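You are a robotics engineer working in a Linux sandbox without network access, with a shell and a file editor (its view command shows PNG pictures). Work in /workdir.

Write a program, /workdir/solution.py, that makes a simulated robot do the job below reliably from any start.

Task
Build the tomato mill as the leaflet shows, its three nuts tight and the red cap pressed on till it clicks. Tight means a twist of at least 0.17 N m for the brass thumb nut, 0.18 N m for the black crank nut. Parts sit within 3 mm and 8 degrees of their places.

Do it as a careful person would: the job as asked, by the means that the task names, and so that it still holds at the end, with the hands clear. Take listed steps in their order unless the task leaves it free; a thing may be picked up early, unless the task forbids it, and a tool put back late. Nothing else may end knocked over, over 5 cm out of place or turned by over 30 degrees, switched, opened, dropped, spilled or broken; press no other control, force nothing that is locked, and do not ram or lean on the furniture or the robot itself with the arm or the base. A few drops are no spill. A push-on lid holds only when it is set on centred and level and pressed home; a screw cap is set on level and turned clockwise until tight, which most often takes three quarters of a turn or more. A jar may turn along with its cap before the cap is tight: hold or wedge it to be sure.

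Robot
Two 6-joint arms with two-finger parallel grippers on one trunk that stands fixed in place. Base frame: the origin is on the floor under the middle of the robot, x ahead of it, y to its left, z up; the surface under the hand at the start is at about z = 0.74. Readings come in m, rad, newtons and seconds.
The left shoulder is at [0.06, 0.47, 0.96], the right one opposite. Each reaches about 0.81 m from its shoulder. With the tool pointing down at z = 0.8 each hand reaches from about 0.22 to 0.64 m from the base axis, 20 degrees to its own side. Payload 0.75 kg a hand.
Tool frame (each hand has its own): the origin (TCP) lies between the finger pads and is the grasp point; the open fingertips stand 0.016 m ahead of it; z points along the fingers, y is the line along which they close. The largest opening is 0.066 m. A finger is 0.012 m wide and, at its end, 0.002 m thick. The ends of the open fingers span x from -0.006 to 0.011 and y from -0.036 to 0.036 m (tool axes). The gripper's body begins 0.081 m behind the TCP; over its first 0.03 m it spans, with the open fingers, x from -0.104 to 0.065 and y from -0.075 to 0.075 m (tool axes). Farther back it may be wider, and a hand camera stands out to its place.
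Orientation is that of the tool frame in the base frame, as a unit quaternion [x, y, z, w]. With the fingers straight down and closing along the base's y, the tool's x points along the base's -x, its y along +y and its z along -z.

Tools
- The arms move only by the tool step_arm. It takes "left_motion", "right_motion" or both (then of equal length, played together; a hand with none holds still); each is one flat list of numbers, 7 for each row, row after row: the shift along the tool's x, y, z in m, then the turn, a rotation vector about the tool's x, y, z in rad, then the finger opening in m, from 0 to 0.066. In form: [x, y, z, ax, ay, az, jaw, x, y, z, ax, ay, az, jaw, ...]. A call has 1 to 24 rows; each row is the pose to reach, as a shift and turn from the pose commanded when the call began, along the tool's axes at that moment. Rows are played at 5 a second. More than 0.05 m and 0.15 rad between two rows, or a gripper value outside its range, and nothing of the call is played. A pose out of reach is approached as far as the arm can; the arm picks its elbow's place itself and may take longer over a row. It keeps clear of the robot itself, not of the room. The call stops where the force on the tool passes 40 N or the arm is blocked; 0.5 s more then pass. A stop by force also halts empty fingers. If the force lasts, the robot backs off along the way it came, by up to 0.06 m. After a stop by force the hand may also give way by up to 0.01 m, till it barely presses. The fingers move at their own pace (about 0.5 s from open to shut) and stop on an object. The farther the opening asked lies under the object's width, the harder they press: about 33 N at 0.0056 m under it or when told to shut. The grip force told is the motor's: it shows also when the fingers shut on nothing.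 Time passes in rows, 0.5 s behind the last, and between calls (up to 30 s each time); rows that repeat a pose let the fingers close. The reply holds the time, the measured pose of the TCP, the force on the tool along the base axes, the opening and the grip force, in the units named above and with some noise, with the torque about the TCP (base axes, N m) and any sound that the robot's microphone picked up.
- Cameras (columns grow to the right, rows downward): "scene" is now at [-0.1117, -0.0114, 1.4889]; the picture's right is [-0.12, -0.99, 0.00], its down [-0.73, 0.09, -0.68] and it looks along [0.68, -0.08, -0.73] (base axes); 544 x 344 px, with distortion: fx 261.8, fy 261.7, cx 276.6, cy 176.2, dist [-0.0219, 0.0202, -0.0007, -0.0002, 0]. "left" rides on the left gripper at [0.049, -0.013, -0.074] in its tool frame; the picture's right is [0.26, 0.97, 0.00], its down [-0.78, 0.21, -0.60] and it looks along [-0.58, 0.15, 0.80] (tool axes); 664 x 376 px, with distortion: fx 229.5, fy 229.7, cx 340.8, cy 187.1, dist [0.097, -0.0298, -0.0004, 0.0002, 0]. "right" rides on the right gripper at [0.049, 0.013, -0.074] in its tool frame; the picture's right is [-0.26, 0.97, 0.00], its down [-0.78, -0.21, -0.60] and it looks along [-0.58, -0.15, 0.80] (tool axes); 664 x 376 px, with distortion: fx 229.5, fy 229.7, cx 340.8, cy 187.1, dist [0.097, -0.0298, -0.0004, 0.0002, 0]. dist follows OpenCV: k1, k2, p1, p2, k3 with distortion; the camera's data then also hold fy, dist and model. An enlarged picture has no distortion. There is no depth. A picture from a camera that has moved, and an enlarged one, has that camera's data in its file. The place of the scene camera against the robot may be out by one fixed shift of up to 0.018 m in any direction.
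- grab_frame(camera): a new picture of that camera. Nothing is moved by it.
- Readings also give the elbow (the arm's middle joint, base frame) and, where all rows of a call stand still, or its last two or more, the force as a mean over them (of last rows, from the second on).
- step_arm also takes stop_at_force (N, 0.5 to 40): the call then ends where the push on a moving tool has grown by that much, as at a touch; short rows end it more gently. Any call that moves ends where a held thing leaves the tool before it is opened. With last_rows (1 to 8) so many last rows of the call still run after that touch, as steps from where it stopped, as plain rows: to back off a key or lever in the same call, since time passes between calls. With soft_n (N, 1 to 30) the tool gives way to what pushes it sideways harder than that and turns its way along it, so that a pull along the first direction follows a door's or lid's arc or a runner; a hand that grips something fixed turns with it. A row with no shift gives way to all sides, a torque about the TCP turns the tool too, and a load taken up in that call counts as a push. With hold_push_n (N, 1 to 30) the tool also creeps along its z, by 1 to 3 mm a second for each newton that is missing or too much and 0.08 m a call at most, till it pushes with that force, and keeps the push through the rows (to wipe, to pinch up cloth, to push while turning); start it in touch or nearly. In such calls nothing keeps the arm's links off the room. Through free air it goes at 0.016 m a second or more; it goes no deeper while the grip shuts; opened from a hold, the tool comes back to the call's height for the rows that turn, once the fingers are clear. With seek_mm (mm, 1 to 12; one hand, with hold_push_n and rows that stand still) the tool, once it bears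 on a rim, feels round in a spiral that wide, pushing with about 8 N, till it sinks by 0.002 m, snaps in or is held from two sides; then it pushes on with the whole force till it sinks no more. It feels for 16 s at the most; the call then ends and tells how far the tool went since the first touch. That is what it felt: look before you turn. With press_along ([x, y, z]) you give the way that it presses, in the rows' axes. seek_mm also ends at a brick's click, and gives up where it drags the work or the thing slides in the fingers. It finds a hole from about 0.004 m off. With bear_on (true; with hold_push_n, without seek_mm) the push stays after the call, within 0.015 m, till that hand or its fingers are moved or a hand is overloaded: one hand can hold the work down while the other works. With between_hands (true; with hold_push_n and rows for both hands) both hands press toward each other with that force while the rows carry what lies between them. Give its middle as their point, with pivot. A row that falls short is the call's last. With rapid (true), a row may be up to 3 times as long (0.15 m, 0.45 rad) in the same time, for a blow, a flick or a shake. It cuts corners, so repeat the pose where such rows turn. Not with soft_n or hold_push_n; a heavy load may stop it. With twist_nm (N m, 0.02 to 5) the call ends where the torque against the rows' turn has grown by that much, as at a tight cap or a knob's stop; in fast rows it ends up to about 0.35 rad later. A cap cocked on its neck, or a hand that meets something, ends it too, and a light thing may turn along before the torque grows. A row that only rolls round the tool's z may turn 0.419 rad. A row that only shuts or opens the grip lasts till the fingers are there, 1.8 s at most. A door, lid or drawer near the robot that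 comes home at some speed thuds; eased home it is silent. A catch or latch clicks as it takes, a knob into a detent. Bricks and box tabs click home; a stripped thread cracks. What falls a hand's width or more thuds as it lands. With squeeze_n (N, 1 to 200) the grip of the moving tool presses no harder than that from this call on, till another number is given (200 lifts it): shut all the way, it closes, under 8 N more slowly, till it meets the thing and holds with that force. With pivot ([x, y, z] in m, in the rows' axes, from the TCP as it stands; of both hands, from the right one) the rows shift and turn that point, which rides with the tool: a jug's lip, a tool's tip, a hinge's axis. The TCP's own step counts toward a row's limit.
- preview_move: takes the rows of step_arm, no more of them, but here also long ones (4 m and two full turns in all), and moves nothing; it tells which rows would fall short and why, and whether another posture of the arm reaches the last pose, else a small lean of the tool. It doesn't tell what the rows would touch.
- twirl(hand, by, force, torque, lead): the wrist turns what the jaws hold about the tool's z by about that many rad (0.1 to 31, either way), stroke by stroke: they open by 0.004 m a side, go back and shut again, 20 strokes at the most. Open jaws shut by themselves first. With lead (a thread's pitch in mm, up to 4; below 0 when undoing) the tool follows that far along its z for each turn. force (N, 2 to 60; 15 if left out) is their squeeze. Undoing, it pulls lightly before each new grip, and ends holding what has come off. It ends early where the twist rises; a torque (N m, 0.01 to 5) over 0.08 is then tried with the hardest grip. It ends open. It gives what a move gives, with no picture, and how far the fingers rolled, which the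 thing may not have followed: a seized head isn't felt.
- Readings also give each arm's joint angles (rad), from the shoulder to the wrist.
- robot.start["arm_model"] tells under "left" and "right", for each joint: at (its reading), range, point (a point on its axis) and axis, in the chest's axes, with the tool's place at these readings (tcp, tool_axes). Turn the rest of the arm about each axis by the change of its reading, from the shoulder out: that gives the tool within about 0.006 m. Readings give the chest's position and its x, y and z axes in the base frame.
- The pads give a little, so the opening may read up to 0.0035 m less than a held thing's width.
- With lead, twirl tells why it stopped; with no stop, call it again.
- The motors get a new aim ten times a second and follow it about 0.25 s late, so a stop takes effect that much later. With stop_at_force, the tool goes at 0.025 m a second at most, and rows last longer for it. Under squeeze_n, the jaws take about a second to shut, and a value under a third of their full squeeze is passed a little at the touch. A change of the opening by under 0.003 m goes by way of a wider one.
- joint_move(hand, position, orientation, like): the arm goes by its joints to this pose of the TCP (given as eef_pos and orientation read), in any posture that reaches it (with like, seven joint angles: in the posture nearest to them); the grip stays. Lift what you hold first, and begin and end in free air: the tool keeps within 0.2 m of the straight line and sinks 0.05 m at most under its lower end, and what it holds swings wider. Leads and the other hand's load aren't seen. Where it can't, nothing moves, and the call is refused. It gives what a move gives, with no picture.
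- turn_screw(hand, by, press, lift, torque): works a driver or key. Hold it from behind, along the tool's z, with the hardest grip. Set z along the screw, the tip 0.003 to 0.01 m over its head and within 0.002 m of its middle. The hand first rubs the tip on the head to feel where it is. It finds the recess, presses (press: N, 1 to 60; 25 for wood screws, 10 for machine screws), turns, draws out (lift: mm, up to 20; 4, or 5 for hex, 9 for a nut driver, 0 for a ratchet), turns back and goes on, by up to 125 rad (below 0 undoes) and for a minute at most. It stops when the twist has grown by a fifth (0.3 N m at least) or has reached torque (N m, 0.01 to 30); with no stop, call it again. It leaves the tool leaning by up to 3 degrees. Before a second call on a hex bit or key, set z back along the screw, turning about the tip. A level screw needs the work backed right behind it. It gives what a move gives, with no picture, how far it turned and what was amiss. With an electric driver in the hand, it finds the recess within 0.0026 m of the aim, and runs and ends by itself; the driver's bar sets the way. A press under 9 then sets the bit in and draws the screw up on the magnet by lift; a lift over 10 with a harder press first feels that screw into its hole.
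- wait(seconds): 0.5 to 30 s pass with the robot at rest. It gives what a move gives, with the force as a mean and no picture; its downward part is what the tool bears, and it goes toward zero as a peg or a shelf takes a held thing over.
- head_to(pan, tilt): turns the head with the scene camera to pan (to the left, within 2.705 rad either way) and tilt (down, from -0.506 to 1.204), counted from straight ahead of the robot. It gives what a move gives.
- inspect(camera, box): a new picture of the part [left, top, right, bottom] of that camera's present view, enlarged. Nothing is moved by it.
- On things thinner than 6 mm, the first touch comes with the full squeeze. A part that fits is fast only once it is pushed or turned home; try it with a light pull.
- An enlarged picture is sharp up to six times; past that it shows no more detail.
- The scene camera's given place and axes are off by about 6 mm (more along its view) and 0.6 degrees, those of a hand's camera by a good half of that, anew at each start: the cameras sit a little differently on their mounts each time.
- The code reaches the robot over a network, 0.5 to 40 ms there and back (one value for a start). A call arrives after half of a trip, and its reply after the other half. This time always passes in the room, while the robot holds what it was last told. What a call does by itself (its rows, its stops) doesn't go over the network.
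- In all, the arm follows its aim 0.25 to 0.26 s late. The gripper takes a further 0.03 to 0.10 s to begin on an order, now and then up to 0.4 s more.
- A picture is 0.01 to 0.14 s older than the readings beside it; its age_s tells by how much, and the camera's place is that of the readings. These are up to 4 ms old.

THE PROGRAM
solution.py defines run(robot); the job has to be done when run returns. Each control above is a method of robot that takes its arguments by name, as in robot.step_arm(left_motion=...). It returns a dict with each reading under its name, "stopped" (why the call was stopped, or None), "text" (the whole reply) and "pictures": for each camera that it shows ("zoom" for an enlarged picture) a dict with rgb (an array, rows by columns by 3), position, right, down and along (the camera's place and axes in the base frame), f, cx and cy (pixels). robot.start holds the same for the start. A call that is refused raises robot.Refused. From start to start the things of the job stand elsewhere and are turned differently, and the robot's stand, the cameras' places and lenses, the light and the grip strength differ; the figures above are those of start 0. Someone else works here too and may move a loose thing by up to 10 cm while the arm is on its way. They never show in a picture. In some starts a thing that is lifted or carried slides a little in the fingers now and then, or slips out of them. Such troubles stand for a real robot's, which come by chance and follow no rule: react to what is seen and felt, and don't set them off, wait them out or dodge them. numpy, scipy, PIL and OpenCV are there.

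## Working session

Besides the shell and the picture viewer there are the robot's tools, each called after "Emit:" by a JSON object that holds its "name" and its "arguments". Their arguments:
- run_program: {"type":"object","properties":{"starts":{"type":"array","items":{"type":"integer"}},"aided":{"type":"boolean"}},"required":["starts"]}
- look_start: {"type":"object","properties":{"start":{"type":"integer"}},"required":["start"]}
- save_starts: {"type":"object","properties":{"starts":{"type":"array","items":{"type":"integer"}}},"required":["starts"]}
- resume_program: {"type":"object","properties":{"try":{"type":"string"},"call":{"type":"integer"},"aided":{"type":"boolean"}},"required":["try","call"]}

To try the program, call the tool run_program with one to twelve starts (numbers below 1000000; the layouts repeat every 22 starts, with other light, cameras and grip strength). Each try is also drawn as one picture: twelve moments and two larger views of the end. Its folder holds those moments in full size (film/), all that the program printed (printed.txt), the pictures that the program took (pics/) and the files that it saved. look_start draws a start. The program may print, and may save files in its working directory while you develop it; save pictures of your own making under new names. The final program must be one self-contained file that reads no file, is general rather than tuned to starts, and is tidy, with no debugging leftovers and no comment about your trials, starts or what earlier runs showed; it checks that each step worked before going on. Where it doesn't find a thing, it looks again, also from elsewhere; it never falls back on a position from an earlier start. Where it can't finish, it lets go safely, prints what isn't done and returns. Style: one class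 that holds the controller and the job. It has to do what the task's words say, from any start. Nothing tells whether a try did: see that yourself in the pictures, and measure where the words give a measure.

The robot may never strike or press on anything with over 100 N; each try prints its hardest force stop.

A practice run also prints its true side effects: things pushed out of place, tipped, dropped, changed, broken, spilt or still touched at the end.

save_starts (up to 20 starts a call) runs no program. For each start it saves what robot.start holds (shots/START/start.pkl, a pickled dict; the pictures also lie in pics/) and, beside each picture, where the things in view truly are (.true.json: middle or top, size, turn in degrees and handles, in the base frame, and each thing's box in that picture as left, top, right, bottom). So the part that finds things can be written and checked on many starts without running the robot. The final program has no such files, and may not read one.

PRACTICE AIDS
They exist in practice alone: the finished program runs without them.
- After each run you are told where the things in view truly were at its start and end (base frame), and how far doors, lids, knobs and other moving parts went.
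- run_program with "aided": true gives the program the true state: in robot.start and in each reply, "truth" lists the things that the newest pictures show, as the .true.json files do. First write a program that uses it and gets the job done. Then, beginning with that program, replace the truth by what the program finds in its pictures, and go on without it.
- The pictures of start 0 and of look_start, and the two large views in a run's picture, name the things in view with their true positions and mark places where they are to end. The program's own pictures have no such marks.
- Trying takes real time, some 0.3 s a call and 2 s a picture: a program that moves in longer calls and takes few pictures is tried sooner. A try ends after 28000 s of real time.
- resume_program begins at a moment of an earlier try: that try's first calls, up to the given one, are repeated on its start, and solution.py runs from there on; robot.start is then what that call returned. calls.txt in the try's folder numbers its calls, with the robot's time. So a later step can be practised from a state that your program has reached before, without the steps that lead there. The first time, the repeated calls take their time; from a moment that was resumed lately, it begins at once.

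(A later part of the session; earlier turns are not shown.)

```bash
cd /workdir; cat src/a_geometry.py src/b_shapes.py src/e_tables.py src/g_class.py
```

```text
"""Builds the tomato mill with two soft arms, guided by the head camera and the hand cameras.

All poses are 4 x 4 matrices in the base frame unless their name says otherwise. The head camera
finds the parts; every later picture refines one Kalman filter over the parts' poses and the
errors of the arms' readings. Each part is fetched by a planned grasp, measured in the fingers,
lowered into its seat and looked at again before the next step begins.
"""
from collections import namedtuple
from itertools import product
from types import SimpleNamespace

import cv2
import numpy as np
from scipy.spatial import ConvexHull
from scipy.spatial.transform import Rotation

MM = 0.001
TABLE = 0.74
X, Y, Z = np.eye(3)


# ---------------------------------------------------------------- poses

def rot_x(a):
    c, s = np.cos(a), np.sin(a)
    return np.array([[1.0, 0, 0], [0, c, -s], [0, s, c]])


def rot_y(a):
    c, s = np.cos(a), np.sin(a)
    return np.array([[c, 0, s], [0, 1.0, 0], [-s, 0, c]])


def rot_z(a):
    c, s = np.cos(a), np.sin(a)
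    return np.array([[c, -s, 0], [s, c, 0], [0, 0, 1.0]])


def rot(vector):
    return cv2.Rodrigues(np.array(vector, float))[0]


def rotvec(R):
    return Rotation.from_matrix(R).as_rotvec()


def pose(R=None, p=(0, 0, 0)):
    T = np.eye(4)
    if R is not None:
        T[:3, :3] = R
    T[:3, 3] = p
    return T


def shift(p):
    return pose(None, p)


def spin(a):
    return pose(rot_z(a))


def inv(T):
    return pose(T[:3, :3].T, -T[:3, :3].T @ T[:3, 3])


def apply(T, P):
    return np.asarray(P) @ T[:3, :3].T + T[:3, 3]


def norm(v):
    return np.linalg.norm(v, axis=-1)


def unit(v):
    return v / (norm(v)[..., None] + 1e-12)


def wrap(a, period=2 * np.pi):
    return (a + period / 2) % period - period / 2


def heading(v):
    return np.arctan2(v[1], v[0])


def angle(u, v):
    return np.arccos(np.clip(unit(u) @ unit(v), -1, 1))


def twist(A, B):
    """The shift of the origin and the turn that lead from pose A to pose B."""
    return np.r_[B[:3, 3] - A[:3, 3], rotvec(B[:3, :3] @ A[:3, :3].T)]


def nudged(T, x, pivot=None):
    """T shifted by x[:3] and turned by x[3:] about the pivot, which is its origin by default."""
    pivot = T[:3, 3] if pivot is None else pivot
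    R = rot(x[3:])
    return pose(R, pivot + x[:3] - R @ pivot) @ T


def lever(source, target):
    """Turns a small move about the point source into the same move about the point target."""
    A = np.eye(6)
    A[:3, 3:] = np.cross(np.eye(3), target - source).T
    return A


def gap_to_line(P, a, b):
    """How far the points P lie from the stretch between a and b."""
    t = np.clip(((P - a) * (b - a)).sum(axis=-1) / (norm(b - a) ** 2 + 1e-12), 0, 1)
    return norm(P - a - t[..., None] * (b - a))


def spread(*sigmas):
    """A covariance from six deviations: three in mm, three in degrees."""
    return np.diag(np.r_[np.array(sigmas[:3]) * MM, np.radians(sigmas[3:])] ** 2)


# ---------------------------------------------------------------- the arms

SIDE = {'left': -1.0, 'right': 1.0}
OTHER = {'left': 'right', 'right': 'left'}
UPPER_ARM, FOREARM, HAND = np.array([0.05955, 0, 0.3]), 0.3, 0.1997
STRAIGHT = heading(UPPER_ARM[::-2])
JOINT_LOW = np.array([-0.9, -1.6, STRAIGHT + 0.3, -2.2, 0.12, -2.95])
JOINT_HIGH = np.array([2.2, 1.22, 2.75, 2.2, 2.12, 2.95])
OPEN = 0.066


def shoulder(hand):
    return np.array([0.06, -0.47 * SIDE[hand], 0.96])


def chain(hand, q):
    """The tool's pose, and the axis and a point on the axis of each joint."""
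    s, base = SIDE[hand], shoulder(hand)
    waist = rot_z(s * q[0])
    elbow = base + waist @ rot_y(q[1]) @ UPPER_ARM
    forearm = waist @ rot_y(q[1] + q[2])
    wrist = elbow + forearm[:, 2] * FOREARM
    rolled = forearm @ rot_z(s * q[3])
    R = rolled @ rot_y(q[4]) @ rot_z(s * q[5])
    axes = np.array([s * Z, waist[:, 1], waist[:, 1], s * forearm[:, 2], rolled[:, 1], s * R[:, 2]])
    return pose(R, wrist + R[:, 2] * HAND), axes, np.array([base, base, elbow, wrist, wrist, wrist])


def forward(hand, q):
    return chain(hand, q)[0]


def jacobian(hand, q):
    T, axes, points = chain(hand, q)
    return np.vstack([np.cross(axes, T[:3, 3] - points).T, axes.T])


def inverse(hand, T):
    """The joint angles for one or many tool poses, with the elbow up; NaN where they lie out of reach."""
    s, upper = SIDE[hand], np.hypot(UPPER_ARM[0], UPPER_ARM[2])
    x, y, z = np.moveaxis(T[..., :3, 3] - T[..., :3, 2] * HAND - shoulder(hand), -1, 0)
    cosine = (x * x + y * y + z * z - upper ** 2 - FOREARM ** 2) / (2 * upper * FOREARM)
    bend, waist = np.arccos(np.where(np.abs(cosine) < 1, cosine, np.nan)), np.arctan2(y, x)
    lift = np.arctan2(np.hypot(x, y), z) - np.arctan2(FOREARM * np.sin(bend), upper + FOREARM * cosine)
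    cw, sw, cp, sp = np.cos(waist), np.sin(waist), np.cos(lift + bend), np.sin(lift + bend)
    forearm = np.stack([cw * cp, sw * cp, -sp, -sw, cw, 0 * cw, cw * sp, sw * sp, cp], axis=-1)
    M = forearm.reshape(*np.shape(x), 3, 3) @ T[..., :3, :3]
    return np.stack([s * waist, lift - STRAIGHT, bend + STRAIGHT, s * np.arctan2(M[..., 1, 2], M[..., 0, 2]),
                     np.arccos(np.clip(M[..., 2, 2], -1, 1)), s * np.arctan2(M[..., 2, 1], -M[..., 2, 0])], axis=-1)


def joint_loads(hand, q, force=np.zeros(3)):
    """The torques on the joints from the arm's own weight and from a force on the tool."""
    T, axes, points = chain(hand, q)
    places = np.array([0.35 * points[1] + 0.65 * points[2], (points[2] + points[3]) / 2,
                       apply(T, [-0.01, 0, -0.105]), T[:3, 3]])
    forces = np.array([-7.8 * Z, -7.4 * Z, -7.6 * Z, force])
    borne = np.arange(6)[:, None] <= np.array([1, 3, 5, 5])
    moments = np.cross(places - points[:, None], forces)
    return np.einsum('jkx,jx,jk->j', moments, axes, borne)


def pointing(hand, p, tilt=0.0, roll=0.0, lean=0.0):
    """A tool pose at p that points down, tilted away from the shoulder and leaning to one side."""
    s = SIDE[hand]
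    return pose(rot_z(heading(p - shoulder(hand))) @ rot_x(s * lean) @ rot_y(np.pi - tilt) @ rot_z(s * roll), p)


def camera_mount(hand):
    """The nominal pose of a hand's camera in its tool frame."""
    s = SIDE[hand]
    along = unit(np.array([-0.5770, -0.1528 * s, 0.8023]))
    down = unit(np.cross(along, [-0.2558 * s, 0.9667, 0]))
    return pose(np.c_[np.cross(down, along), down, along], [0.0485, 0.01285 * s, -0.0734])


# ---------------------------------------------------------------- shapes (built in mm, kept in m)

STUD, PIN = 93.7, 58.1
Shape = namedtuple('Shape', 'curves flanks cones blocks balls', defaults=([], [], [], [], []))


def join(*pieces):
    return Shape(*(sum(field, []) for field in zip(*pieces)))


def curve(points, closed=False):
    P = np.array(points, float) * MM
    if closed:
        P = np.vstack([P, P[:1]])
    return Shape(curves=[(P, np.r_[0, np.cumsum(norm(np.diff(P, axis=0)))])])


def circle(r, z, x=0.0):
    a = np.linspace(0, 2 * np.pi, 96, endpoint=False)
    return curve(np.c_[x + r * np.cos(a), r * np.sin(a), np.full(96, z)], True)


def lathe(profile, x=0.0, rims=(), flanks=()):
    """A body of revolution; rims: corners that show as circles; flanks: stretches with an outline."""
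    cones = [np.array([x, *a, *b]) * MM for a, b in zip(profile, profile[1:])]
    return join(Shape(cones=cones, flanks=[cones[i] for i in flanks]), *(circle(*profile[i], x) for i in rims))


def block(corners):
    planes = ConvexHull(np.array(corners, float) * MM).equations
    return Shape(blocks=[np.unique(planes.round(7), axis=0)])


def at_height(outline, z):
    return np.c_[outline, np.full(len(outline), z)]


def prism(outline, z0, z1, foot=False, uprights=False):
    low, top = at_height(outline, z0), at_height(outline, z1)
    return join(block(np.vstack([low, top])), curve(top, True), *[curve(low, True)] * foot,
                *[curve(ends) for ends in zip(low, top)] * uprights)


def oblong(x0, x1, half):
    return np.array([(x1, half), (x0, half), (x0, -half), (x1, -half)], float)


def rounded(x0, x1, half, r):
    return np.array([corner + r * np.array([np.cos(a), np.sin(a)])
                     for i, corner in enumerate(oblong(x0 + r, x1 - r, half - r))
                     for a in np.linspace(0, np.pi / 2, 7) + i * np.pi / 2])


def post(x):
    return lathe([(7.4, 13), (7.4, 135.2), (3, 135.2), (3, 157), (2, 158), (0, 158)], x, (1, 4), (0, 2))


def tab(s):
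    corners = np.array([(74, 11.9), (105.7, 11.9), (105.7, -11.9), (74, -11.9)]) * [s, 1]
    return join(block(np.vstack([at_height(corners, 63.3), at_height(corners, 65.8)])),
                curve(at_height(corners, 65.8)), circle(3.65, 65.8, STUD * s))


def blade(a):
    low = np.array([(12, 0, 0), (44.1, 0, 0)]) @ rot_z(a).T
    top = at_height(oblong(12, 44.3, 0.9), 20.3) @ rot_z(a + 0.368).T
    return join(block(np.vstack([low, top])), curve(top[[1, 0, 3, 2]]), curve([low[1], (top[0] + top[3]) / 2]))


def nut(r, top, height, knurl):
    return lathe([(0, 0), (8, 0), (8, knurl), (r, knurl), (r, height - 1), (top, height), (3.05, height), (0, height)],
                 rims=(1, 3, 5, 6), flanks=(1, 3))


def finger(s, opening):
    tip = np.array([(-1, 0.2, 16), (8.6, 0.2, 16), (8.6, 1.85, 16), (-1, 1.85, 16)])
    run = np.array([(-22.5, 6, -44), (20.8, 6, -44), (20.8, 27.8, -44), (-22.5, 27.8, -44)]) - tip
    bulge = np.array([(x, y, z) for x, z in ((21, -48), (28, -57), (30, -62), (29, -69), (20, -73)) for y in (0, 30)])
    body, bulge, edge = ((P + [0, opening / 2 / MM, 0]) * [1, s, 1] for P in (
        np.vstack([tip, tip + 1.4 * run]), bulge, np.vstack([tip[0] + 0.9 * run[0], tip[:3], tip[2] + 0.7 * run[2]])))
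    return join(block(body), block(bulge), curve(edge))


def fingers(opening):
    return join(finger(1, opening), finger(-1, opening))


SHAPES = {
    'stand': join(prism(rounded(-114.3, 114.3, 59.3, 24.9), 0, 13), post(STUD), post(-STUD),
                  lathe([(43.3, 13), (41.2, 17.5), (37.6, 13)], rims=(0, 1, 2))),
    'bowl': lathe([(0, 3.7), (32, 3.7), (48, 22), (57.4, 51.4), (61, 51.8), (52, 22), (33, 0)], rims=(1, 3, 4)),
    'hopper': join(tab(1), tab(-1),
                   lathe([(41.6, 0), (41.6, 2.9), (48.1, 2.9), (48.1, 10), (70.1, 65.8), (73.7, 65.8), (50.6, 10),
                          (50.6, 0), (41.6, 0)], rims=(1, 2, 4, 5), flanks=(5,))),
    'sieve': lathe([(46.9, 0), (46.9, 2.3), (8, 2.3), (8, 20), (3.6, 20), (0, 20)], rims=(1, 2, 3, 4), flanks=(2,)),
    'rotor': join(lathe([(0, 19), (12.6, 19), (12.6, 24), (5.4, 24), (5.4, 71.9), (0, 71.9)], 0, (2, 4), (1, 3)),
                  prism(oblong(-3.4, 3.4, 3.4), 71.9, 79.8, uprights=True),
                  lathe([(3, 79.8), (3, 91), (2, 92), (0, 92)], rims=(2,), flanks=(0,)),
                  *(blade(k * np.pi / 2) for k in range(4))),
    'bridge': join(prism(oblong(-105.7, 105.7, 11.9), 0, 9.2, foot=True, uprights=True),
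                   circle(5.9, 9.5), circle(3.4, 9.5, STUD), circle(3.4, 9.5, -STUD)),
    'crank': join(prism(rounded(-11.5, 67.8, 10, 7.6), 0, 8.8, foot=True),
                  curve(at_height(oblong(-3.8, 3.8, 3.8), 8.8), True),
                  lathe([(4.43, 8.8), (4.43, 45.6), (3.1, 45.6), (3.1, 53.9), (2.1, 54.9), (0, 54.9)],
                        PIN, (0, 1, 4), (0, 2))),
    'grip': lathe([(0, 0), (9.95, 0), (12.4, 9), (12.7, 18), (12.4, 27), (9.95, 36), (5.85, 36), (0, 36)],
                  rims=(1, 5, 6), flanks=(1, 2, 3, 4)),
    'brass': nut(12.6, 11.7, 13, 4.0),
    'black': nut(14.0, 13.5, 14, 4.0),
    'cap': lathe([(0, 0), (8.67, 0), (8.67, 12.85), (8, 14), (0, 14)], rims=(1, 2), flanks=(1,)),
}


def edges(shape, eye, spacing):
    """Points and tangents of a shape's edges and outlines, for an eye in the shape's frame."""
    curves = list(shape.curves)
    for x, r0, z0, r1, z1 in shape.flanks:
        cosine = (r0 + (r1 - r0) * (eye[2] - z0) / (z1 - z0)) / (np.hypot(eye[0] - x, eye[1]) + 1e-9)
        if abs(cosine) < 0.97:
            for a in np.arctan2(eye[1], eye[0] - x) + np.arccos(cosine) * np.array([1, -1]):
                ends = np.array([[x + r * np.cos(a), r * np.sin(a), z] for r, z in ((r0, z0), (r1, z1))])
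                curves.append((ends, np.array([0, np.hypot(r1 - r0, z1 - z0)])))
    points, tangents = [], []
    for P, run in curves:
        count = max(int(run[-1] / spacing), 12 if len(P) > 40 else 1)
        at = (np.arange(count) + 0.5) * run[-1] / count
        i = np.searchsorted(run, at) - 1
        tangents.append(unit(P[i + 1] - P[i]))
        points.append(P[i] + tangents[-1] * (at - run[i])[:, None])
    return np.vstack(points), np.vstack(tangents)


def hidden(shape, P, eye, slack):
    """Which of the points P the shape hides from the eye; a slack below 0 swells its blocks."""
    D = eye - P
    near = 0.8 * MM / norm(D)
    found = np.zeros(len(P), bool)
    with np.errstate(divide='ignore', invalid='ignore'):
        for x, r0, z0, r1, z1 in shape.cones:
            px, py = P[:, 0] - x, P[:, 1]
            if z0 == z1:
                t = (z0 - P[:, 2]) / D[:, 2]
                r = np.hypot(px + t * D[:, 0], py + t * D[:, 1])
                found |= (t > near) & (t < 1) & (r > min(r0, r1)) & (r < max(r0, r1))
                continue
            slope = (r1 - r0) / (z1 - z0)
            r, dr = r0 - 0.05 * MM + slope * (P[:, 2] - z0), slope * D[:, 2]
            a = D[:, 0] ** 2 + D[:, 1] ** 2 - dr ** 2
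            b = px * D[:, 0] + py * D[:, 1] - r * dr
            root = np.sqrt(b * b - a * (px * px + py * py - r * r))
            for t in ((-b - root) / a, (-b + root) / a):
                z = P[:, 2] + t * D[:, 2]
                found |= (t > near) & (t < 1) & (z > min(z0, z1)) & (z < max(z0, z1))
        for planes in shape.blocks:
            rate = D @ planes[:, :3].T
            t = -(P @ planes[:, :3].T + planes[:, 3] + slack) / rate
            enter, leave = np.where(rate < 0, t, 0).max(axis=1), np.where(rate >= 0, t, 1).min(axis=1)
            found |= np.maximum(enter, 0) < np.minimum(leave, 1)
    for balls in shape.balls:
        found |= np.any(gap_to_line(balls[:, None, :3], P, eye) < balls[:, 3:], axis=0)
    return found


def distance(shape, P):
    """How far the points P, in the shape's frame, lie from its surface."""
    least = np.full(len(P), np.inf)
    for x, r0, z0, r1, z1 in shape.cones:
        r, z, dr, dz = np.hypot(P[:, 0] - x, P[:, 1]) - r0, P[:, 2] - z0, r1 - r0, z1 - z0
        t = np.clip((r * dr + z * dz) / (dr * dr + dz * dz), 0, 1)
        least = np.minimum(least, np.hypot(r - t * dr, z - t * dz))
    for planes in shape.blocks:
        least = np.minimum(least, (P @ planes[:, :3].T + planes[:, 3]).max(axis=1))
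    return least


# ---------------------------------------------------------------- what is known beforehand

PARTS = {'stand': 'stand', 'bowl': 'bowl', 'hopper': 'hopper', 'sieve': 'sieve', 'rotor': 'rotor',
         'bridge': 'bridge', 'first brass nut': 'brass', 'second brass nut': 'brass', 'crank': 'crank',
         'black nut': 'black', 'grip': 'grip', 'cap': 'cap'}

# turn: the angle after which a part looks the same again, 0 for a round one; weight in N.
Kind = namedtuple('Kind', 'radius half_width height middle turn weight colour')
KINDS = {
    'stand': Kind(0.122, 0.068, 0.158, 0.0, np.pi, 0.0, 'green'),
    'bowl': Kind(0.061, 0.061, 0.052, 0.0, 0.0, 2.0, 'red'),
    'hopper': Kind(0.107, 0.074, 0.066, 0.0, np.pi, 2.0, 'grey'),
    'sieve': Kind(0.047, 0.047, 0.020, 0.0, 0.0, 0.7, 'grey'),
    'rotor': Kind(0.045, 0.045, 0.092, 0.0, np.pi / 2, 0.8, 'grey'),
    'bridge': Kind(0.107, 0.014, 0.010, 0.0, np.pi, 1.0, 'green'),
    'crank': Kind(0.041, 0.011, 0.055, 0.028, 2 * np.pi, 0.5, 'green'),
    'grip': Kind(0.013, 0.013, 0.036, 0.0, 0.0, 0.1, 'brown'),
    'brass': Kind(0.013, 0.013, 0.013, 0.0, 0.0, 0.2, 'yellow'),
    'black': Kind(0.014, 0.014, 0.014, 0.0, 0.0, 0.1, 'black'),
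    'cap': Kind(0.009, 0.009, 0.014, 0.0, 0.0, 0.05, 'red'),
}

# Ranges of redness, blueness and brightness, as logarithms against the table's wood.
COLOURS = {
    'green': ((-9, -0.25), (-9, 9), (-9, 9)),
    'red': ((0.36, 9), (-0.05, 9), (-9, 9)),
    'yellow': ((-0.1, 0.4), (-9, -0.38), (-9, 9)),
    'grey': ((-0.25, -0.02), (0.09, 9), (-0.9, 0.15)),
    'brown': ((0.1, 0.6), (-0.4, 0.2), (-9, -0.85)),
    'black': ((-0.25, 0.08), (0.05, 9), (-9, -0.65)),
    'white': ((-0.25, -0.04), (0.12, 9), (-0.35, 9)),
}
TABLE_AREA = np.array([[0.19, -0.72], [0.76, 0.68]])

# An arm's errors: joint offsets, joint flex per N m, shifts of its base and its tip, and a local rest.
ERROR_GROUPS = (6, 12, 15, 18)
ARM_DOUBT = np.diag(np.r_[np.radians([1, 1, 1, 2.5, 2.5, 2.5]), np.radians([0, 0.15, 0.3, 0.6, 0.6, 0]), [2 * MM] * 6,
                          [1.0 * MM] * 3, np.radians([0.18] * 3)] ** 2)
POSTURE_SCALE = np.array([1.0, 1.0, 1.0, 0.7, 0.7, 0.4])
HEAD_DOUBT = spread(10, 10, 10, 0.7, 0.7, 0.7)

# How far beyond a joint's reading its aim must lie: per N m of load, at rest, and against the friction.
DRIVE = np.array([[-4, 0, 5], [-3, 0, 11], [-3, 0, 8], [-10, 0, 3], [-10, 0, 4], [-20, 0, 5]]) * 1e-3
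DRIVE_DOUBT = np.array([[0, 1, 2], [1, 3, 3], [1, 3, 3], [3, 1, 2], [3, 2, 2], [0, 1, 2]]) * 1e-3
DRIVE_DRIFT = np.diag([0, 0.3e-3, 0.2e-3]) ** 2
DRIVE_NOISE = np.array([1.0, 1.2, 1.2, 3.0, 3.0, 2.0]) * 1e-3
FINE = np.array([0.3 * MM, 0.3 * MM, 0.6 * MM, 0.007, 0.007, 0.006])

# Where the right hand looks over the table from (the left one mirrors it): place, tilt, roll, lean.
SURVEY = [((0.28, -0.40, 1.03), 0.35, -0.4, 0.3), ((0.50, -0.36, 1.06), 0.1, -1.9, 0.0),
          ((0.56, -0.21, 1.08), 0.5, -2.6, 0.0), ((0.40, -0.20, 1.04), -0.1, -0.6, -0.4),
          ((0.32, -0.08, 1.04), 0.05, 0.9, 0.0), ((0.46, -0.04, 1.07), 0.5, 2.3, 0.2),
          ((0.34, -0.24, 1.06), 0.1, 0.3, 0.3)]
PARKED = np.array([-0.05, -0.55, 2.1, 0.0, 1.55, 0.0])


SHAPE_DOUBT = spread(0.2, 0.2, 0.3, 0.2, 0.2, 0.2)
HELD_DOUBTS = [spread(0.7, 0.4, 0.5, 0.4, 0.6, 0.4), spread(2, 0.6, 2, 3, 5, 2), spread(6, 1, 6, 8, 15, 5)]
PADS = np.array([0, 0, 9 * MM])
LEAST_SHARE, LEAST_SCORE = 0.5, 0.35
TOUCH, LEAD = 4.0, 0.011
PITCH, TIGHT = 1.0 * MM, 0.28
ROLLS, NUT_OPENING, NUT_GRASP = np.linspace(-2.7, 2.7, 19), 0.038, 0.0205
RAISED = np.array([0, -0.08, 1.46, 0, 1.6, 0])

# Where each part goes, in mm: the part that it is placed by and its place on that one; the heights above that
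# place at which it is clear of the mill, first meets something and counts as in; the points that have to mate.
Seat = namedtuple('Seat', 'support place clear entry floor points')
CENTRE, HOLES = [(0, 0, 0)], np.array([(STUD, 0, 0), (-STUD, 0, 0)])
SEATS = {
    'bowl': Seat('stand', (0, 0, 13), 50, 5, 2.5, CENTRE),
    'hopper': Seat('stand', (0, 0, 71.9), 60, 22.8, 3, HOLES + (0, 0, 63.3)),
    'sieve': Seat('hopper', (0, 0, 2.9), 85, 9, 2.5, CENTRE),
    'rotor': Seat('sieve', (0, 0, 4.3), 85, 16, 2.5, CENTRE),
    'bridge': Seat('stand', (0, 0, 138.1), 55, 19.9, 3, HOLES),
    'first brass nut': Seat('stand', (STUD, 0, 147.7), 35, 10.3, 8.3, CENTRE),
    'second brass nut': Seat('stand', (-STUD, 0, 147.7), 35, 10.3, 8.3, CENTRE),
    'crank': Seat('rotor', (0, 0, 71.9), 45, 20.1, 2.5, CENTRE),
    'black nut': Seat('rotor', (0, 0, 80.7), 35, 11.3, 9.3, CENTRE),
    'grip': Seat('crank', (PIN, 0, 8.8), 65, 46.1, 2.5, CENTRE),
    'cap': Seat('crank', (PIN, 0, 45.6), 30, 9.3, 7, CENTRE),
}


def built_place(name):
    """Where a part belongs in the stand's frame, with the crank along its x."""
    return np.array(SEATS[name].place) * MM + built_place(SEATS[name].support) if name in SEATS else np.zeros(3)


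def workability(sites):
    """The reach that is to spare, for one or many poses of the stand.

    Each nut needs one arm straight above it, and the other arm has to get at the crank."""
    ranges = np.array([[norm((sites @ [x * MM, 0, 0, 1])[..., :2] - shoulder(hand)[:2]) for hand in SIDE]
                       for x in (0, STUD, -STUD)])
    return np.minimum(0.552 - ranges.min(axis=1).max(axis=0), 0.70 - ranges[0].max(axis=0))


# ---------------------------------------------------------------- the controller and the job

class Trouble(Exception):
    """A step did not go as it should."""


class Astray(Trouble):
    """A part is not where it was thought to be."""

    def __init__(self, part, how):
        super().__init__('the %s %s' % (part.name, how))
        self.part = part


class MillBuilder:
    """Drives the arms, keeps the estimate of the scene, and builds the mill step by step."""

    def __init__(self, robot):
        self.robot = robot
        self.covariance = np.zeros((0, 0))
        self.head = SimpleNamespace(error=np.zeros(6), slot=self.new_slot(HEAD_DOUBT))
        self.arms = {hand: SimpleNamespace(
            q=None, aim=None, jaw=OPEN, opening=OPEN, force=None, held=None, mount=camera_mount(hand),
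            error=np.zeros(len(ARM_DOUBT)), slot=self.new_slot(ARM_DOUBT), looked_from=np.zeros(6),
            drive=DRIVE.copy(), drive_doubt=np.array([np.diag(row ** 2) for row in DRIVE_DOUBT]))
            for hand in SIDE}
        self.parts = {name: SimpleNamespace(
            name=name, kind=kind, shape=SHAPES[kind], pose=None, slot=self.new_slot(np.eye(6)),
            hand=None, in_hand=None, source=None, mounted=False, visited=[])
            for name, kind in PARTS.items()}
        self.furniture, self.overview, self.worker, self.pull = [DECK], None, 'right', 28.0
        self.lenses = robot.start['pictures']
        self.read(robot.start)
        for arm in self.arms.values():
            arm.aim = arm.q

    # ------------------------------------------------------------ the estimate

    def new_slot(self, doubt):
        first = len(self.covariance)
        self.covariance = np.pad(self.covariance, (0, len(doubt)))
        self.covariance[first:, first:] = doubt
        return slice(first, first + len(doubt))

    def forget(self, slot, doubt):
        self.covariance[slot], self.covariance[:, slot] = 0, 0
        self.covariance[slot, slot] = doubt

    def read(self, reply):
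        """Takes in a reply's readings; the tool's pose is told more finely than the joint angles."""
        weights = np.array([6, 6, 6, 1, 1, 1.0])
        for hand, arm in self.arms.items():
            q = np.delete(np.array(reply[hand + '_joint angles']), 2)
            told = pose(Rotation.from_quat(reply[hand + '_orientation']).as_matrix(), reply[hand + '_eef_pos'])
            J = jacobian(hand, q) * weights[:, None]
            arm.q = q + np.linalg.solve(J.T @ J + np.eye(6), J.T @ (weights * twist(forward(hand, q), told)))
            arm.opening, arm.force = reply[hand + '_opening'], np.array(reply[hand + '_contact_force'])
            arm.twist = reply[hand + '_ft_torque'][2]
        self.carry()
        return reply

    def carry(self):
        """Lets the held parts follow their hands."""
        for hand, arm in self.arms.items():
            if arm.held:
                arm.held.pose = self.tool(hand) @ arm.held.in_hand

    def loads(self, hand, q, push=np.zeros(3)):
        held = self.arms[hand].held
        return joint_loads(hand, q, -push - (KINDS[held.kind].weight * Z if held else 0))

    def tool(self, hand, q=None):
        """The true pose of the tool at the joint readings q, or as it stands."""
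        arm = self.arms[hand]
        q = arm.q if q is None else q
        offsets, flex, base, tip, local = np.split(arm.error, ERROR_GROUPS)
        return nudged(shift(base) @ forward(hand, q + offsets + flex * self.loads(hand, q)) @ shift(tip), local)

    def joints(self, hand, T):
        """The joint readings at which the tool truly has the pose T; None if it cannot get there."""
        offsets, flex, base, tip, local = np.split(self.arms[hand].error, ERROR_GROUPS)
        true = inverse(hand, shift(-base) @ nudged(T, -local) @ shift(-tip))
        if np.isnan(true).any():
            return None
        q = true - offsets - flex * self.loads(hand, true - offsets)
        q = true - offsets - flex * self.loads(hand, q)
        q[5] = wrap(q[5])
        return q if np.all((q > JOINT_LOW) & (q < JOINT_HIGH)) else None

    def snap(self, camera, point=None, radius=None):
        """A picture, of the whole view or enlarged about a point of the room."""
        native = self.lenses[camera]
        size = np.array(native['rgb'].shape[1::-1])
        middle, half = size / 2, size / 2
        if point is not None:
            seen = apply(inv(self.head.pose if camera == 'scene' else self.tool(camera) @ self.arms[camera].mount),
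                         point)
            depth = max(seen[2], 0.03)
            slope = np.clip(seen[:2] / depth, -1.4, 1.4)
            slope *= 1 + native['dist'][0] * (slope @ slope) + native['dist'][1] * (slope @ slope) ** 2
            half = size / size[1] * np.clip(native['f'] * radius / depth, size[1] / 12, size[1] / 2)
            middle = np.clip(native['f'] * slope + [native['cx'], native['cy']], half, size - half)
        box = [int(round(value)) for value in (*(middle - half), *(middle + half))]
        shot = self.robot.inspect(camera=camera, box=box)['pictures']['zoom']
        picture = make_picture(shot['rgb'], shot['f'], (shot['cx'], shot['cy']), None)
        picture.camera, picture.arms = camera, {hand: (arm.q, arm.opening) for hand, arm in self.arms.items()}
        if camera == 'scene':
            axes = Rotation.from_matrix(np.c_[shot['right'], shot['down'], shot['along']]).as_matrix()
            self.head.pose = picture.told = pose(axes, shot['position'])
        return self.placed(picture)

    def placed(self, picture):
        """Gives a picture its camera's pose and its screens as they are estimated now."""
        picture.screens = []
        for hand, (q, opening) in picture.arms.items():
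            picture.screens.append((fingers(opening), self.tool(hand, q)))
            if hand == picture.camera:
                picture.eye = self.tool(hand, q) @ self.arms[hand].mount
            else:
                picture.screens.append((Shape(balls=[self.balls(hand, q, opening)[2 * len(FINGER_BALLS):]]), np.eye(4)))
        if picture.camera == 'scene':
            picture.eye = nudged(picture.told, self.head.error)
        return picture

    def arm_columns(self, hand, q, pivot):
        """How each error of an arm moves its tool about the pivot."""
        # What the model of the arm leaves unexplained holds only near the posture in which it was seen.
        arm = self.arms[hand]
        local, kept = slice(arm.slot.stop - 6, arm.slot.stop), np.exp(-norm((q - arm.looked_from) * POSTURE_SCALE))
        arm.looked_from = q
        arm.error[-6:] *= kept
        self.covariance[local] *= kept
        self.covariance[:, local] *= kept
        self.covariance[local, local] += (1 - kept ** 2) * ARM_DOUBT[-6:, -6:]
        self.carry()
        T, J = self.tool(hand, q), jacobian(hand, q + arm.error[:6])
        return lever(T[:3, 3], pivot) @ np.c_[J, J * self.loads(hand, q), np.eye(6, 3), np.eye(6, 3) @ T[:3, :3], np.eye(6)]

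    def sensitivity(self, picture, pivot, part=None):
        """How each error of the estimate moves a part, about the pivot, against a picture's camera.

        A held part's own error is a move about the pads, in the tool's axes."""
        H = np.zeros((6, len(self.covariance)))
        if part and part.hand:
            H[:, self.arms[part.hand].slot] = self.arm_columns(part.hand, picture.arms[part.hand][0], pivot)
            T = self.tool(part.hand)
            H[:, part.slot] = lever(apply(T, PADS), pivot) @ np.kron(np.eye(2), T[:3, :3])
        elif part:
            H[:, part.slot] = lever(part.pose[:3, 3], pivot)
        if picture.camera == 'scene':
            H[:, self.head.slot] = -lever(picture.eye[:3, 3], pivot)
        else:
            H[:, self.arms[picture.camera].slot] -= self.arm_columns(picture.camera, picture.arms[picture.camera][0], pivot)
            self.placed(picture)
        return H

    def absorb(self, H, prior, found):
        """The Kalman update for a fit that was made with this prior."""
        gain = self.covariance @ H.T @ np.linalg.inv(prior)
        self.covariance -= gain @ (prior - np.linalg.inv(np.linalg.inv(prior) + found.information)) @ gain.T
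        self.covariance = (self.covariance + self.covariance.T) / 2
        change = gain @ found.move
        for owner in (self.head, *self.arms.values()):
            owner.error += change[owner.slot]
        for part in self.parts.values():
            if part.hand:
                part.in_hand = nudged(part.in_hand, change[part.slot], PADS)
            elif part.pose is not None:
                part.pose = nudged(part.pose, change[part.slot])
        self.carry()

    def lying(self):
        """The parts whose place is known and that no hand holds."""
        return [part for part in self.parts.values() if part.pose is not None and not part.hand]
```

```bash
cd /workdir; cat src/j_move.py src/k_hands.py
```

```text
    # ------------------------------------------------------------ moving

    def aim_for(self, hand, q, way, push=np.zeros(3)):
        """The aim that brings the joints to the readings q: it lies beyond by the sag and the friction."""
        return q + (np.c_[self.loads(hand, q, push), np.ones(6), way] * self.arms[hand].drive).sum(axis=1)

    def play(self, hand, path, push=np.zeros(3), learn=True, **options):
        """Leads a hand through a list of joint readings."""
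        arm = self.arms[hand]
        aims, last, way = [arm.aim], arm.q, np.zeros(6)
        for q in path:
            if q is not last:
                way = np.sign(q - last) * (np.abs(q - last) > 2e-4)
            last, aim = q, self.aim_for(hand, q, way, push)
            step = twist(forward(hand, aims[-1]), forward(hand, aim))
            aims += list(np.linspace(aims[-1], aim, int(max(norm(step[:3]) / 0.046, norm(step[3:]) / 0.14)) + 2)[1:])
        first, reply = arm.q, self.send(hand, aims[1:], **options)
        if learn and not reply['stopped']:
            self.learn_drive(hand, way, np.abs(arm.q - first) < 4e-4)
        return reply

    def send(self, hand, aims, **options):
        """Plays one row for each aim of the joints."""
        arm = self.arms[hand]
        for i in range(0, len(aims), 24):
            back = inv(forward(hand, arm.aim))
            steps = [back @ forward(hand, aim) for aim in aims[i:i + 24]]
            rows = [float(value) for T in steps for value in (*T[:3, 3], *rotvec(T[:3, :3]), arm.jaw)]
            reply = self.read(self.robot.step_arm(**{hand + '_motion': rows}, **options))
            arm.aim = arm.q if reply['stopped'] else aims[i:i + 24][-1]
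            if reply['stopped']:
                break
        return reply

    def learn_drive(self, hand, way, stuck):
        """Refines each moved joint's sag and friction from how far it came to rest short of its aim."""
        arm = self.arms[hand]
        terms = np.c_[self.loads(hand, arm.q), np.ones(6), way]
        lag = arm.aim - arm.q + way * stuck * 1.5e-3
        for j in np.flatnonzero(way):
            doubt = arm.drive_doubt[j] + DRIVE_DRIFT
            gain = doubt @ terms[j] / (terms[j] @ doubt @ terms[j] + DRIVE_NOISE[j] ** 2)
            arm.drive[j] += gain * (lag[j] - terms[j] @ arm.drive[j])
            arm.drive_doubt[j] = doubt - np.outer(gain, terms[j] @ doubt)
        arm.drive[:, 2] = np.clip(arm.drive[:, 2], 0, 0.025)

    def in_steps(self, hand, corners, pace):
        """Joint readings along straight joint moves between corners, with the tool at most pace apart."""
        path = []
        for a, b in zip(corners, corners[1:]):
            T = [forward(hand, q) for q in np.linspace(a, b, 4)]
            steps = np.array([twist(A, B) for A, B in zip(T, T[1:])])
            path += list(np.linspace(a, b, int(3 * max(norm(steps[:, :3]).max() / pace,
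                                                       norm(steps[:, 3:]).max() / 0.13)) + 2)[1:])
        return path

    def unhindered(self, hand, reply):
        if reply['stopped']:
            raise Trouble('the %s arm was stopped: %s' % (hand, reply['stopped']))
        return reply

    def run_through(self, hand, path, **options):
        """Plays a path that should meet nothing."""
        return self.unhindered(hand, self.play(hand, path + path[-1:], **options))

    def follow(self, hand, corners):
        self.run_through(hand, self.in_steps(hand, corners, 0.025 if self.arms[hand].held else 0.04))

    def reachable(self, hand, T):
        q = self.joints(hand, T)
        if q is None:
            raise Trouble('the %s arm cannot reach %s' % (hand, T[:3, 3].round(3)))
        return q

    def travel(self, hand, goal):
        """Takes the tool to a pose by a planned way, with the other arm out of the way."""
        self.follow(hand, self.route(hand, self.reachable(hand, goal)))

    def park(self, hand):
        if np.abs(self.arms[hand].q - PARKED).max() > 0.1:
            self.follow(hand, self.route(hand, PARKED))

    def line(self, hand, goal, pace):
        """Joint readings that lead the tool straight to a pose."""
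        start = self.tool(hand)
        way = twist(start, goal)
        count = int(max(norm(way[:3]) / pace, norm(way[3:]) / 0.08)) + 1
        return [self.reachable(hand, nudged(start, way * (i + 1) / count)) for i in range(count)]

    def glide(self, hand, goal, pace=0.01, **options):
        return self.run_through(hand, self.line(hand, goal, pace), **options)

    def loosen(self, hand):
        """Rocks every joint a little, which teaches the controller their friction."""
        for sign in (1, 1, -1, -1, 1, -1):
            self.play(hand, [self.arms[hand].q + sign * 0.008 * np.array([1, 1, -1, 1, 1, 1])] * 2)

    def miss(self, hand, goal, points):
        """How far the tool is off a goal, in units of the finest steps, and how the joints change that.

        It is counted at points given in the tool's frame, and as a turn."""
        T = self.tool(hand)
        A = np.vstack([lever(T[:3, 3], p)[:3] / FINE[:3, None] / len(points) ** 0.5 for p in apply(T, points)]
                      + [np.eye(6)[3:] / FINE[3:, None]])
        return A @ twist(T, goal), A @ jacobian(hand, self.arms[hand].q + self.arms[hand].error[:6])

    def correction(self, hand, goal, points):
        """Joint readings nearer to a goal; small errors are left to the wrist, which sticks the least."""
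        miss, J = self.miss(hand, goal, points)
        options = []
        for large in product((0, 1), repeat=3):
            used = J * [*large, 1, 1, 1]
            step = np.linalg.solve(used.T @ used + 400 * np.eye(6), used.T @ miss)
            options.append((norm(miss - used @ step) ** 2 + 2.5 * sum(large), self.arms[hand].q + step))
        return min(options, key=lambda option: option[0])[1]

    def settle(self, hand, goal, slack, points=(PADS,)):
        """Brings the tool to a nearby pose in free air, within slack times the finest steps it can make."""
        for _ in range(8):
            if np.abs(self.miss(hand, goal, points)[0]).max() < slack:
                return
            self.run_through(hand, [self.correction(hand, goal, points)])

    def steer(self, hand, goals, points, step=np.zeros(6)):
        """The aims of the large joints go on by a step, and the wrist leads the tool through nearby goals."""
        arm, aims = self.arms[hand], []
        last = arm.q
        for goal in goals:
            miss, J = self.miss(hand, goal, points)
            q = arm.q + step + np.r_[0, 0, 0, np.linalg.solve(J[:, 3:].T @ J[:, 3:] + 400 * np.eye(3), J[:, 3:].T @ miss)]
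            aims.append(np.r_[(arm.aim + step)[:3], self.aim_for(hand, q, np.clip((q - last) / 0.002, -1, 1))[3:]])
            last = q
        return self.unhindered(hand, self.send(hand, aims))

    def relax(self, hand):
        """Takes the push out of an arm."""
        self.play(hand, [self.arms[hand].q] * 2, learn=False)

    def roll(self, hand, to, jaw, pace=0.41, **options):
        """Sets the fingers, then turns only the last joint, clockwise as the angle rises."""
        arm = self.arms[hand]
        arm.jaw, to = jaw, SIDE[hand] * to
        rolls = np.linspace(arm.aim[5], to, int(abs(to - arm.aim[5]) / pace) + 2)
        return self.send(hand, [np.r_[arm.aim[:5], roll] for roll in rolls], **options)['stopped']

    def set_jaw(self, hand, opening):
        self.arms[hand].jaw = float(np.clip(opening, 0, OPEN))
        return self.send(hand, [self.arms[hand].aim], squeeze_n=200)
    # ------------------------------------------------------------ taking and placing

    def take_hold(self, part, hand, grasp):
        """Closes a hand on a part, looking at it on the way."""
        arm = self.arms[hand]
        self.set_jaw(hand, grasp.opening)
        self.travel(hand, backed(part.pose @ grasp.pose))
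        expected = part.pose
        if not self.look_at(hand, part, 0.02) or norm(twist(expected, part.pose)[:3]) > 0.008:
            raise Astray(part, 'is not where it was')
        self.observe_all(self.snap(hand))
        self.glide(hand, backed(part.pose @ grasp.pose, 0.02))
        if not self.look_at(hand, part):
            raise Astray(part, 'is not where it was')
        self.settle(hand, backed(part.pose @ grasp.pose, 0.012), 4)
        self.glide(hand, part.pose @ grasp.pose, 0.004)
        self.settle(hand, part.pose @ grasp.pose, 2.5)
        self.set_jaw(hand, 0)
        if not grasp.width - 0.005 < arm.opening < grasp.width + 0.004:
            raise Astray(part, 'is not between the fingers')

    def pick(self, part, hand, grasp):
        """Takes a part and lifts it."""
        arm = self.arms[hand]
        self.park(OTHER[hand])
        self.take_hold(part, hand, grasp)
        # Closing centres the part between the pads and turns a flat one along them.
        part.source = part.pose
        seen, planned = inv(self.tool(hand)) @ part.pose, inv(grasp.pose)
        move = twist(planned @ shift(apply(grasp.pose, PADS)), seen @ shift(apply(grasp.pose, PADS)))
        part.hand, part.in_hand, part.mounted = hand, nudged(planned, move * [1, 0, 1, 0, 1, 0], PADS), False
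        arm.held = part
        self.forget(part.slot, HELD_DOUBTS[0])
        self.glide(hand, shift(LIFT * Z) @ self.tool(hand), 0.006)
        self.look_at_held(hand)

    def let_go(self, hand, opening):
        arm = self.arms[hand]
        arm.held.hand, arm.held = None, None
        self.set_jaw(hand, opening)

    def withdraw(self, hand):
        self.glide(hand, backed(self.tool(hand)), 0.007)

    def look_at_held(self, hand):
        """Measures how the part sits in the fingers; gives the picture."""
        part = self.arms[hand].held
        picture = self.close_up(hand, part)
        if not self.observe(picture, part, HELD_DOUBTS):
            raise Trouble('the %s does not show in the fingers' % part.name)
        return picture

    def over(self, hand, target, height):
        """The tool's pose that holds its part at a height above a target."""
        return shift(height * Z) @ target @ inv(self.arms[hand].held.in_hand)

    def put_down(self, hand, target, opening):
        """Stands the held part on the table."""
        part = self.arms[hand].held
        self.travel(hand, self.over(hand, target, LIFT))
        self.look_at_held(hand)
        self.glide(hand, self.over(hand, target, 0.003), 0.006)
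        self.glide(hand, self.over(hand, target, -0.001), 0.002, push=-1.0 * Z, learn=False)
        self.let_go(hand, opening)
        self.lay(part, part.pose, 2)
        self.withdraw(hand)
        if not self.look_at(hand, part):
            raise Astray(part, 'did not stay where it was put')

    def seat(self, part):
        """The pose in which a part belongs in the mill."""
        seat = SEATS[part.name]
        support = self.parts[seat.support].pose
        yaw, along = heading(support[:3, 0]), heading(self.parts['stand'].pose[:3, 0])
        yaw = {'rotor': along, 'crank': along + wrap(yaw - along, np.pi / 2)}.get(part.kind, yaw)
        return pose(rot_z(yaw), support[:3, 3] + rot_z(yaw) @ np.array(seat.place) * MM)

    def observe_mill(self, picture):
        for part in self.lying():
            if part.mounted:
                self.observe(picture, part)

    def look_at_seat(self, hand, whole):
        """Measures the held part and the mill beneath it, from its own hand and from the other one."""
        part, other = self.arms[hand].held, OTHER[hand]
        if whole:
            self.observe_mill(self.snap(hand))
            self.observe_mill(self.snap(other, apply(self.parts['stand'].pose, 0.11 * Z), 0.13))
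        self.observe_mill(self.look_at_held(hand))
        picture = self.close_up(other, part, 0.02)
        self.observe_mill(picture)
        self.observe(picture, part, [0] + HELD_DOUBTS[1:2])

    def height(self, part):
        """How far the highest of a part's mating points is above its place."""
        points = np.array(SEATS[part.name].points) * MM
        return (apply(part.pose, points) - points)[:, 2].max() - self.seat(part)[2, 3]

    def mating(self, part):
        """A held part's mating points in the tool's frame."""
        return apply(part.in_hand, np.array(SEATS[part.name].points) * MM)

    def approach(self, hand, turn):
        """Carries the held part over the mill and posts the other hand's camera; gives its goal by height."""
        part, other = self.arms[hand].held, OTHER[hand]

        def goal(height, aside=np.zeros(3), yaw=0.0):
            return self.over(hand, shift(aside) @ self.seat(part) @ turn @ spin(yaw), height)

        self.travel(hand, goal(SEATS[part.name].clear * MM))
        self.set_jaw(other, OPEN)
        self.follow(other, self.route(other, self.choose_lookout(other, part)))
        self.look_at_seat(hand, True)
        return goal

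    def hover(self, hand, goal):
        """Brings the held part just over its seat, looks once more, and sets the shoulder going downward."""
        arm = self.arms[hand]
        height = (SEATS[arm.held.name].entry + 7) * MM
        self.glide(hand, goal(height), 0.005)
        self.look_at_seat(hand, False)
        self.settle(hand, goal(height), 2.5, self.mating(arm.held))
        for _ in range(2):
            self.run_through(hand, [arm.q + [0, 0.003, 0, 0, 0, 0]])

    def feel_round(self, hand, goal, radius):
        """Lets the held part circle and turn a little on what it bears on."""
        part = self.arms[hand].held
        level, turn = (part.pose - self.seat(part))[2, 3], {'hopper': 6, 'bridge': 6, 'crank': 30}.get(part.kind, 0)
        sizes = radius * np.r_[np.linspace(0.3, 1, 12), 1, 1, 1, 0.7, 0.3, 0]
        self.steer(hand, [goal(level, size * rot_z(0.85 * i)[0], turn * size * np.sin(1.3 * i))
                          for i, size in enumerate(sizes)], self.mating(part))

    def sink(self, hand, goal):
        """Lowers the held part till it bears, and feels round as long as that is short of its place."""
        arm = self.arms[hand]
        part, seat, free = arm.held, SEATS[arm.held.name], arm.force[2]
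        aimed, felt_at, felt, waited = (part.pose - self.seat(part))[2, 3], np.inf, 0, 0
        while True:
            level, points = (part.pose - self.seat(part))[2, 3], self.mating(part)
            bearing = arm.force[2] - free > TOUCH and level - aimed > 0.003 or level - aimed > LEAD
            felt = felt if felt_at - level < 0.0015 else 0
            if level < -0.003 or bearing and (level < seat.floor * MM or felt == 3):
                return
            if bearing:
                felt_at, felt = level, felt + 1
                self.feel_round(hand, goal, (0.8 + 0.9 * felt) * MM)
                continue
            off = norm((apply(goal(level), points) - apply(self.tool(hand), points))[:, :2]).max()
            wait = -0.5 < level / MM - seat.entry < 3.5 and off > 0.6 * MM and waited < 5
            J = jacobian(hand, arm.q + arm.error[:6])
            if level / MM > seat.entry - 3:
                # The shoulder alone lowers the part almost straight, whenever it breaks free.
                drop = 0 if wait else 1.5 * MM
                step = np.eye(6)[1] * -drop / (lever(self.tool(hand)[:3, 3], part.pose[:3, 3]) @ J)[2, 1]
            else:
                drop = 3 * MM if level / MM > seat.floor + 2 else 2 * MM
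                step = np.linalg.solve(J, -drop * np.eye(6)[2])
            aimed, waited = aimed - drop, waited + wait
            self.steer(hand, [goal(level)], points, step)

    def insert(self, hand, goal):
        """Lowers the held part into its place, till the cameras see it there."""
        part = self.arms[hand].held
        for _ in range(4):
            self.hover(hand, goal)
            for _ in range(2):
                self.sink(hand, goal)
                self.look_at_seat(hand, False)
                if self.height(part) < (SEATS[part.name].floor + 0.5) * MM:
                    return
                self.relax(hand)
                if self.height(part) > (SEATS[part.name].entry - 3) * MM:
                    break
        raise Trouble('the %s does not go into its place' % part.name)

    def release(self, hand, opening, height=0.0):
        """Lets go of a part that has gone into its place, or onto its thread at some height."""
        part = self.arms[hand].held
        self.relax(hand)
        self.let_go(hand, opening)
        part.pose = pose(rot_z(heading(part.pose[:3, 0])), self.seat(part)[:3, 3] + height * Z)
        self.tie(part, self.parts[SEATS[part.name].support], spread(0.7, 0.7, 1, 0.5, 0.5, 1))

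    def sits(self, part):
        """Whether both hands' cameras show a part in its place."""
        seen = []
        for hand in SIDE:
            picture = self.close_up(hand, part, 0.02)
            self.observe_mill(picture)
            seen.append(self.observe(picture, part, [0, spread(2, 2, 4, 3, 3, 5)]))
        off = (part.pose - self.seat(part))[:3, 3]
        return any(seen) and norm(off[:2]) < 0.003 and self.height(part) < 0.003 and angle(part.pose[:3, 2], Z) < 0.1

    def upright_over(self, hand, point):
        """The tool's pose at a point, pointing straight down and rolled as it is."""
        R = self.tool(hand)[:3, :3]
        return pose(rot(np.cross(R[:, 2], -Z)) @ R, point)

    def start_nut(self, hand, rolls):
        """Gives the held nut its first turn under a light push and lets go of it on its thread."""
        part = self.arms[hand].held
        self.roll(hand, rolls[1], 0, twist_nm=0.15)
        self.look_at_seat(hand, False)
        if self.height(part) > SEATS[part.name].floor * MM:
            raise Trouble('the %s does not take its thread' % part.name)
        self.release(hand, NUT_OPENING, self.height(part))

    def screw(self, part, hand, rolls):
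        """Runs a nut down its thread in light strokes between two rolls, and tightens it in a firm one."""
        arm, firm = self.arms[hand], False
        for _ in range(int(90 / np.ptp(rolls)) + 4):
            self.roll(hand, rolls[0], NUT_OPENING)
            self.observe(self.close_up(hand, part), part, [spread(0.2, 0.2, 0.4, 0.2, 0.2, 0)])
            self.settle(hand, self.upright_over(hand, part.pose[:3, 3] + NUT_GRASP * Z), 2.5)
            start = SIDE[hand] * arm.q[5]
            if firm:
                stopped = self.roll(hand, start + 1.05, 0, 0.05, twist_nm=TIGHT, squeeze_n=200)
            else:
                stopped = self.roll(hand, rolls[1], 0, twist_nm=0.12, squeeze_n=14)
            part.pose = shift(-Z * PITCH * (SIDE[hand] * arm.q[5] - start) / (2 * np.pi)) @ part.pose
            if stopped:
                self.relax(hand)
            if firm and stopped:
                self.set_jaw(hand, NUT_OPENING)
                self.observe(self.close_up(OTHER[hand], part, 0.02), part, [spread(0.2, 0.2, 1, 0.2, 0.2, 0)])
                if self.height(part) < 0.0015:
                    return
            firm = not firm and (bool(stopped) or self.height(part) < -0.0005)
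        raise Trouble('the %s does not get tight' % part.name)

    def press(self, hand):
        """Pushes the tool down harder and harder; tells whether something clicked."""
        arm = self.arms[hand]
        free, way = arm.force[2], np.sign(-jacobian(hand, arm.q)[2].round(1))
        for push in range(4, 90, 4):
            reply = self.send(hand, [self.aim_for(hand, arm.q, way, -push * Z)])
            if 'click' in reply['text'] or reply['stopped'] or arm.force[2] - free > 26:
                break
        return 'click' in reply['text']
```

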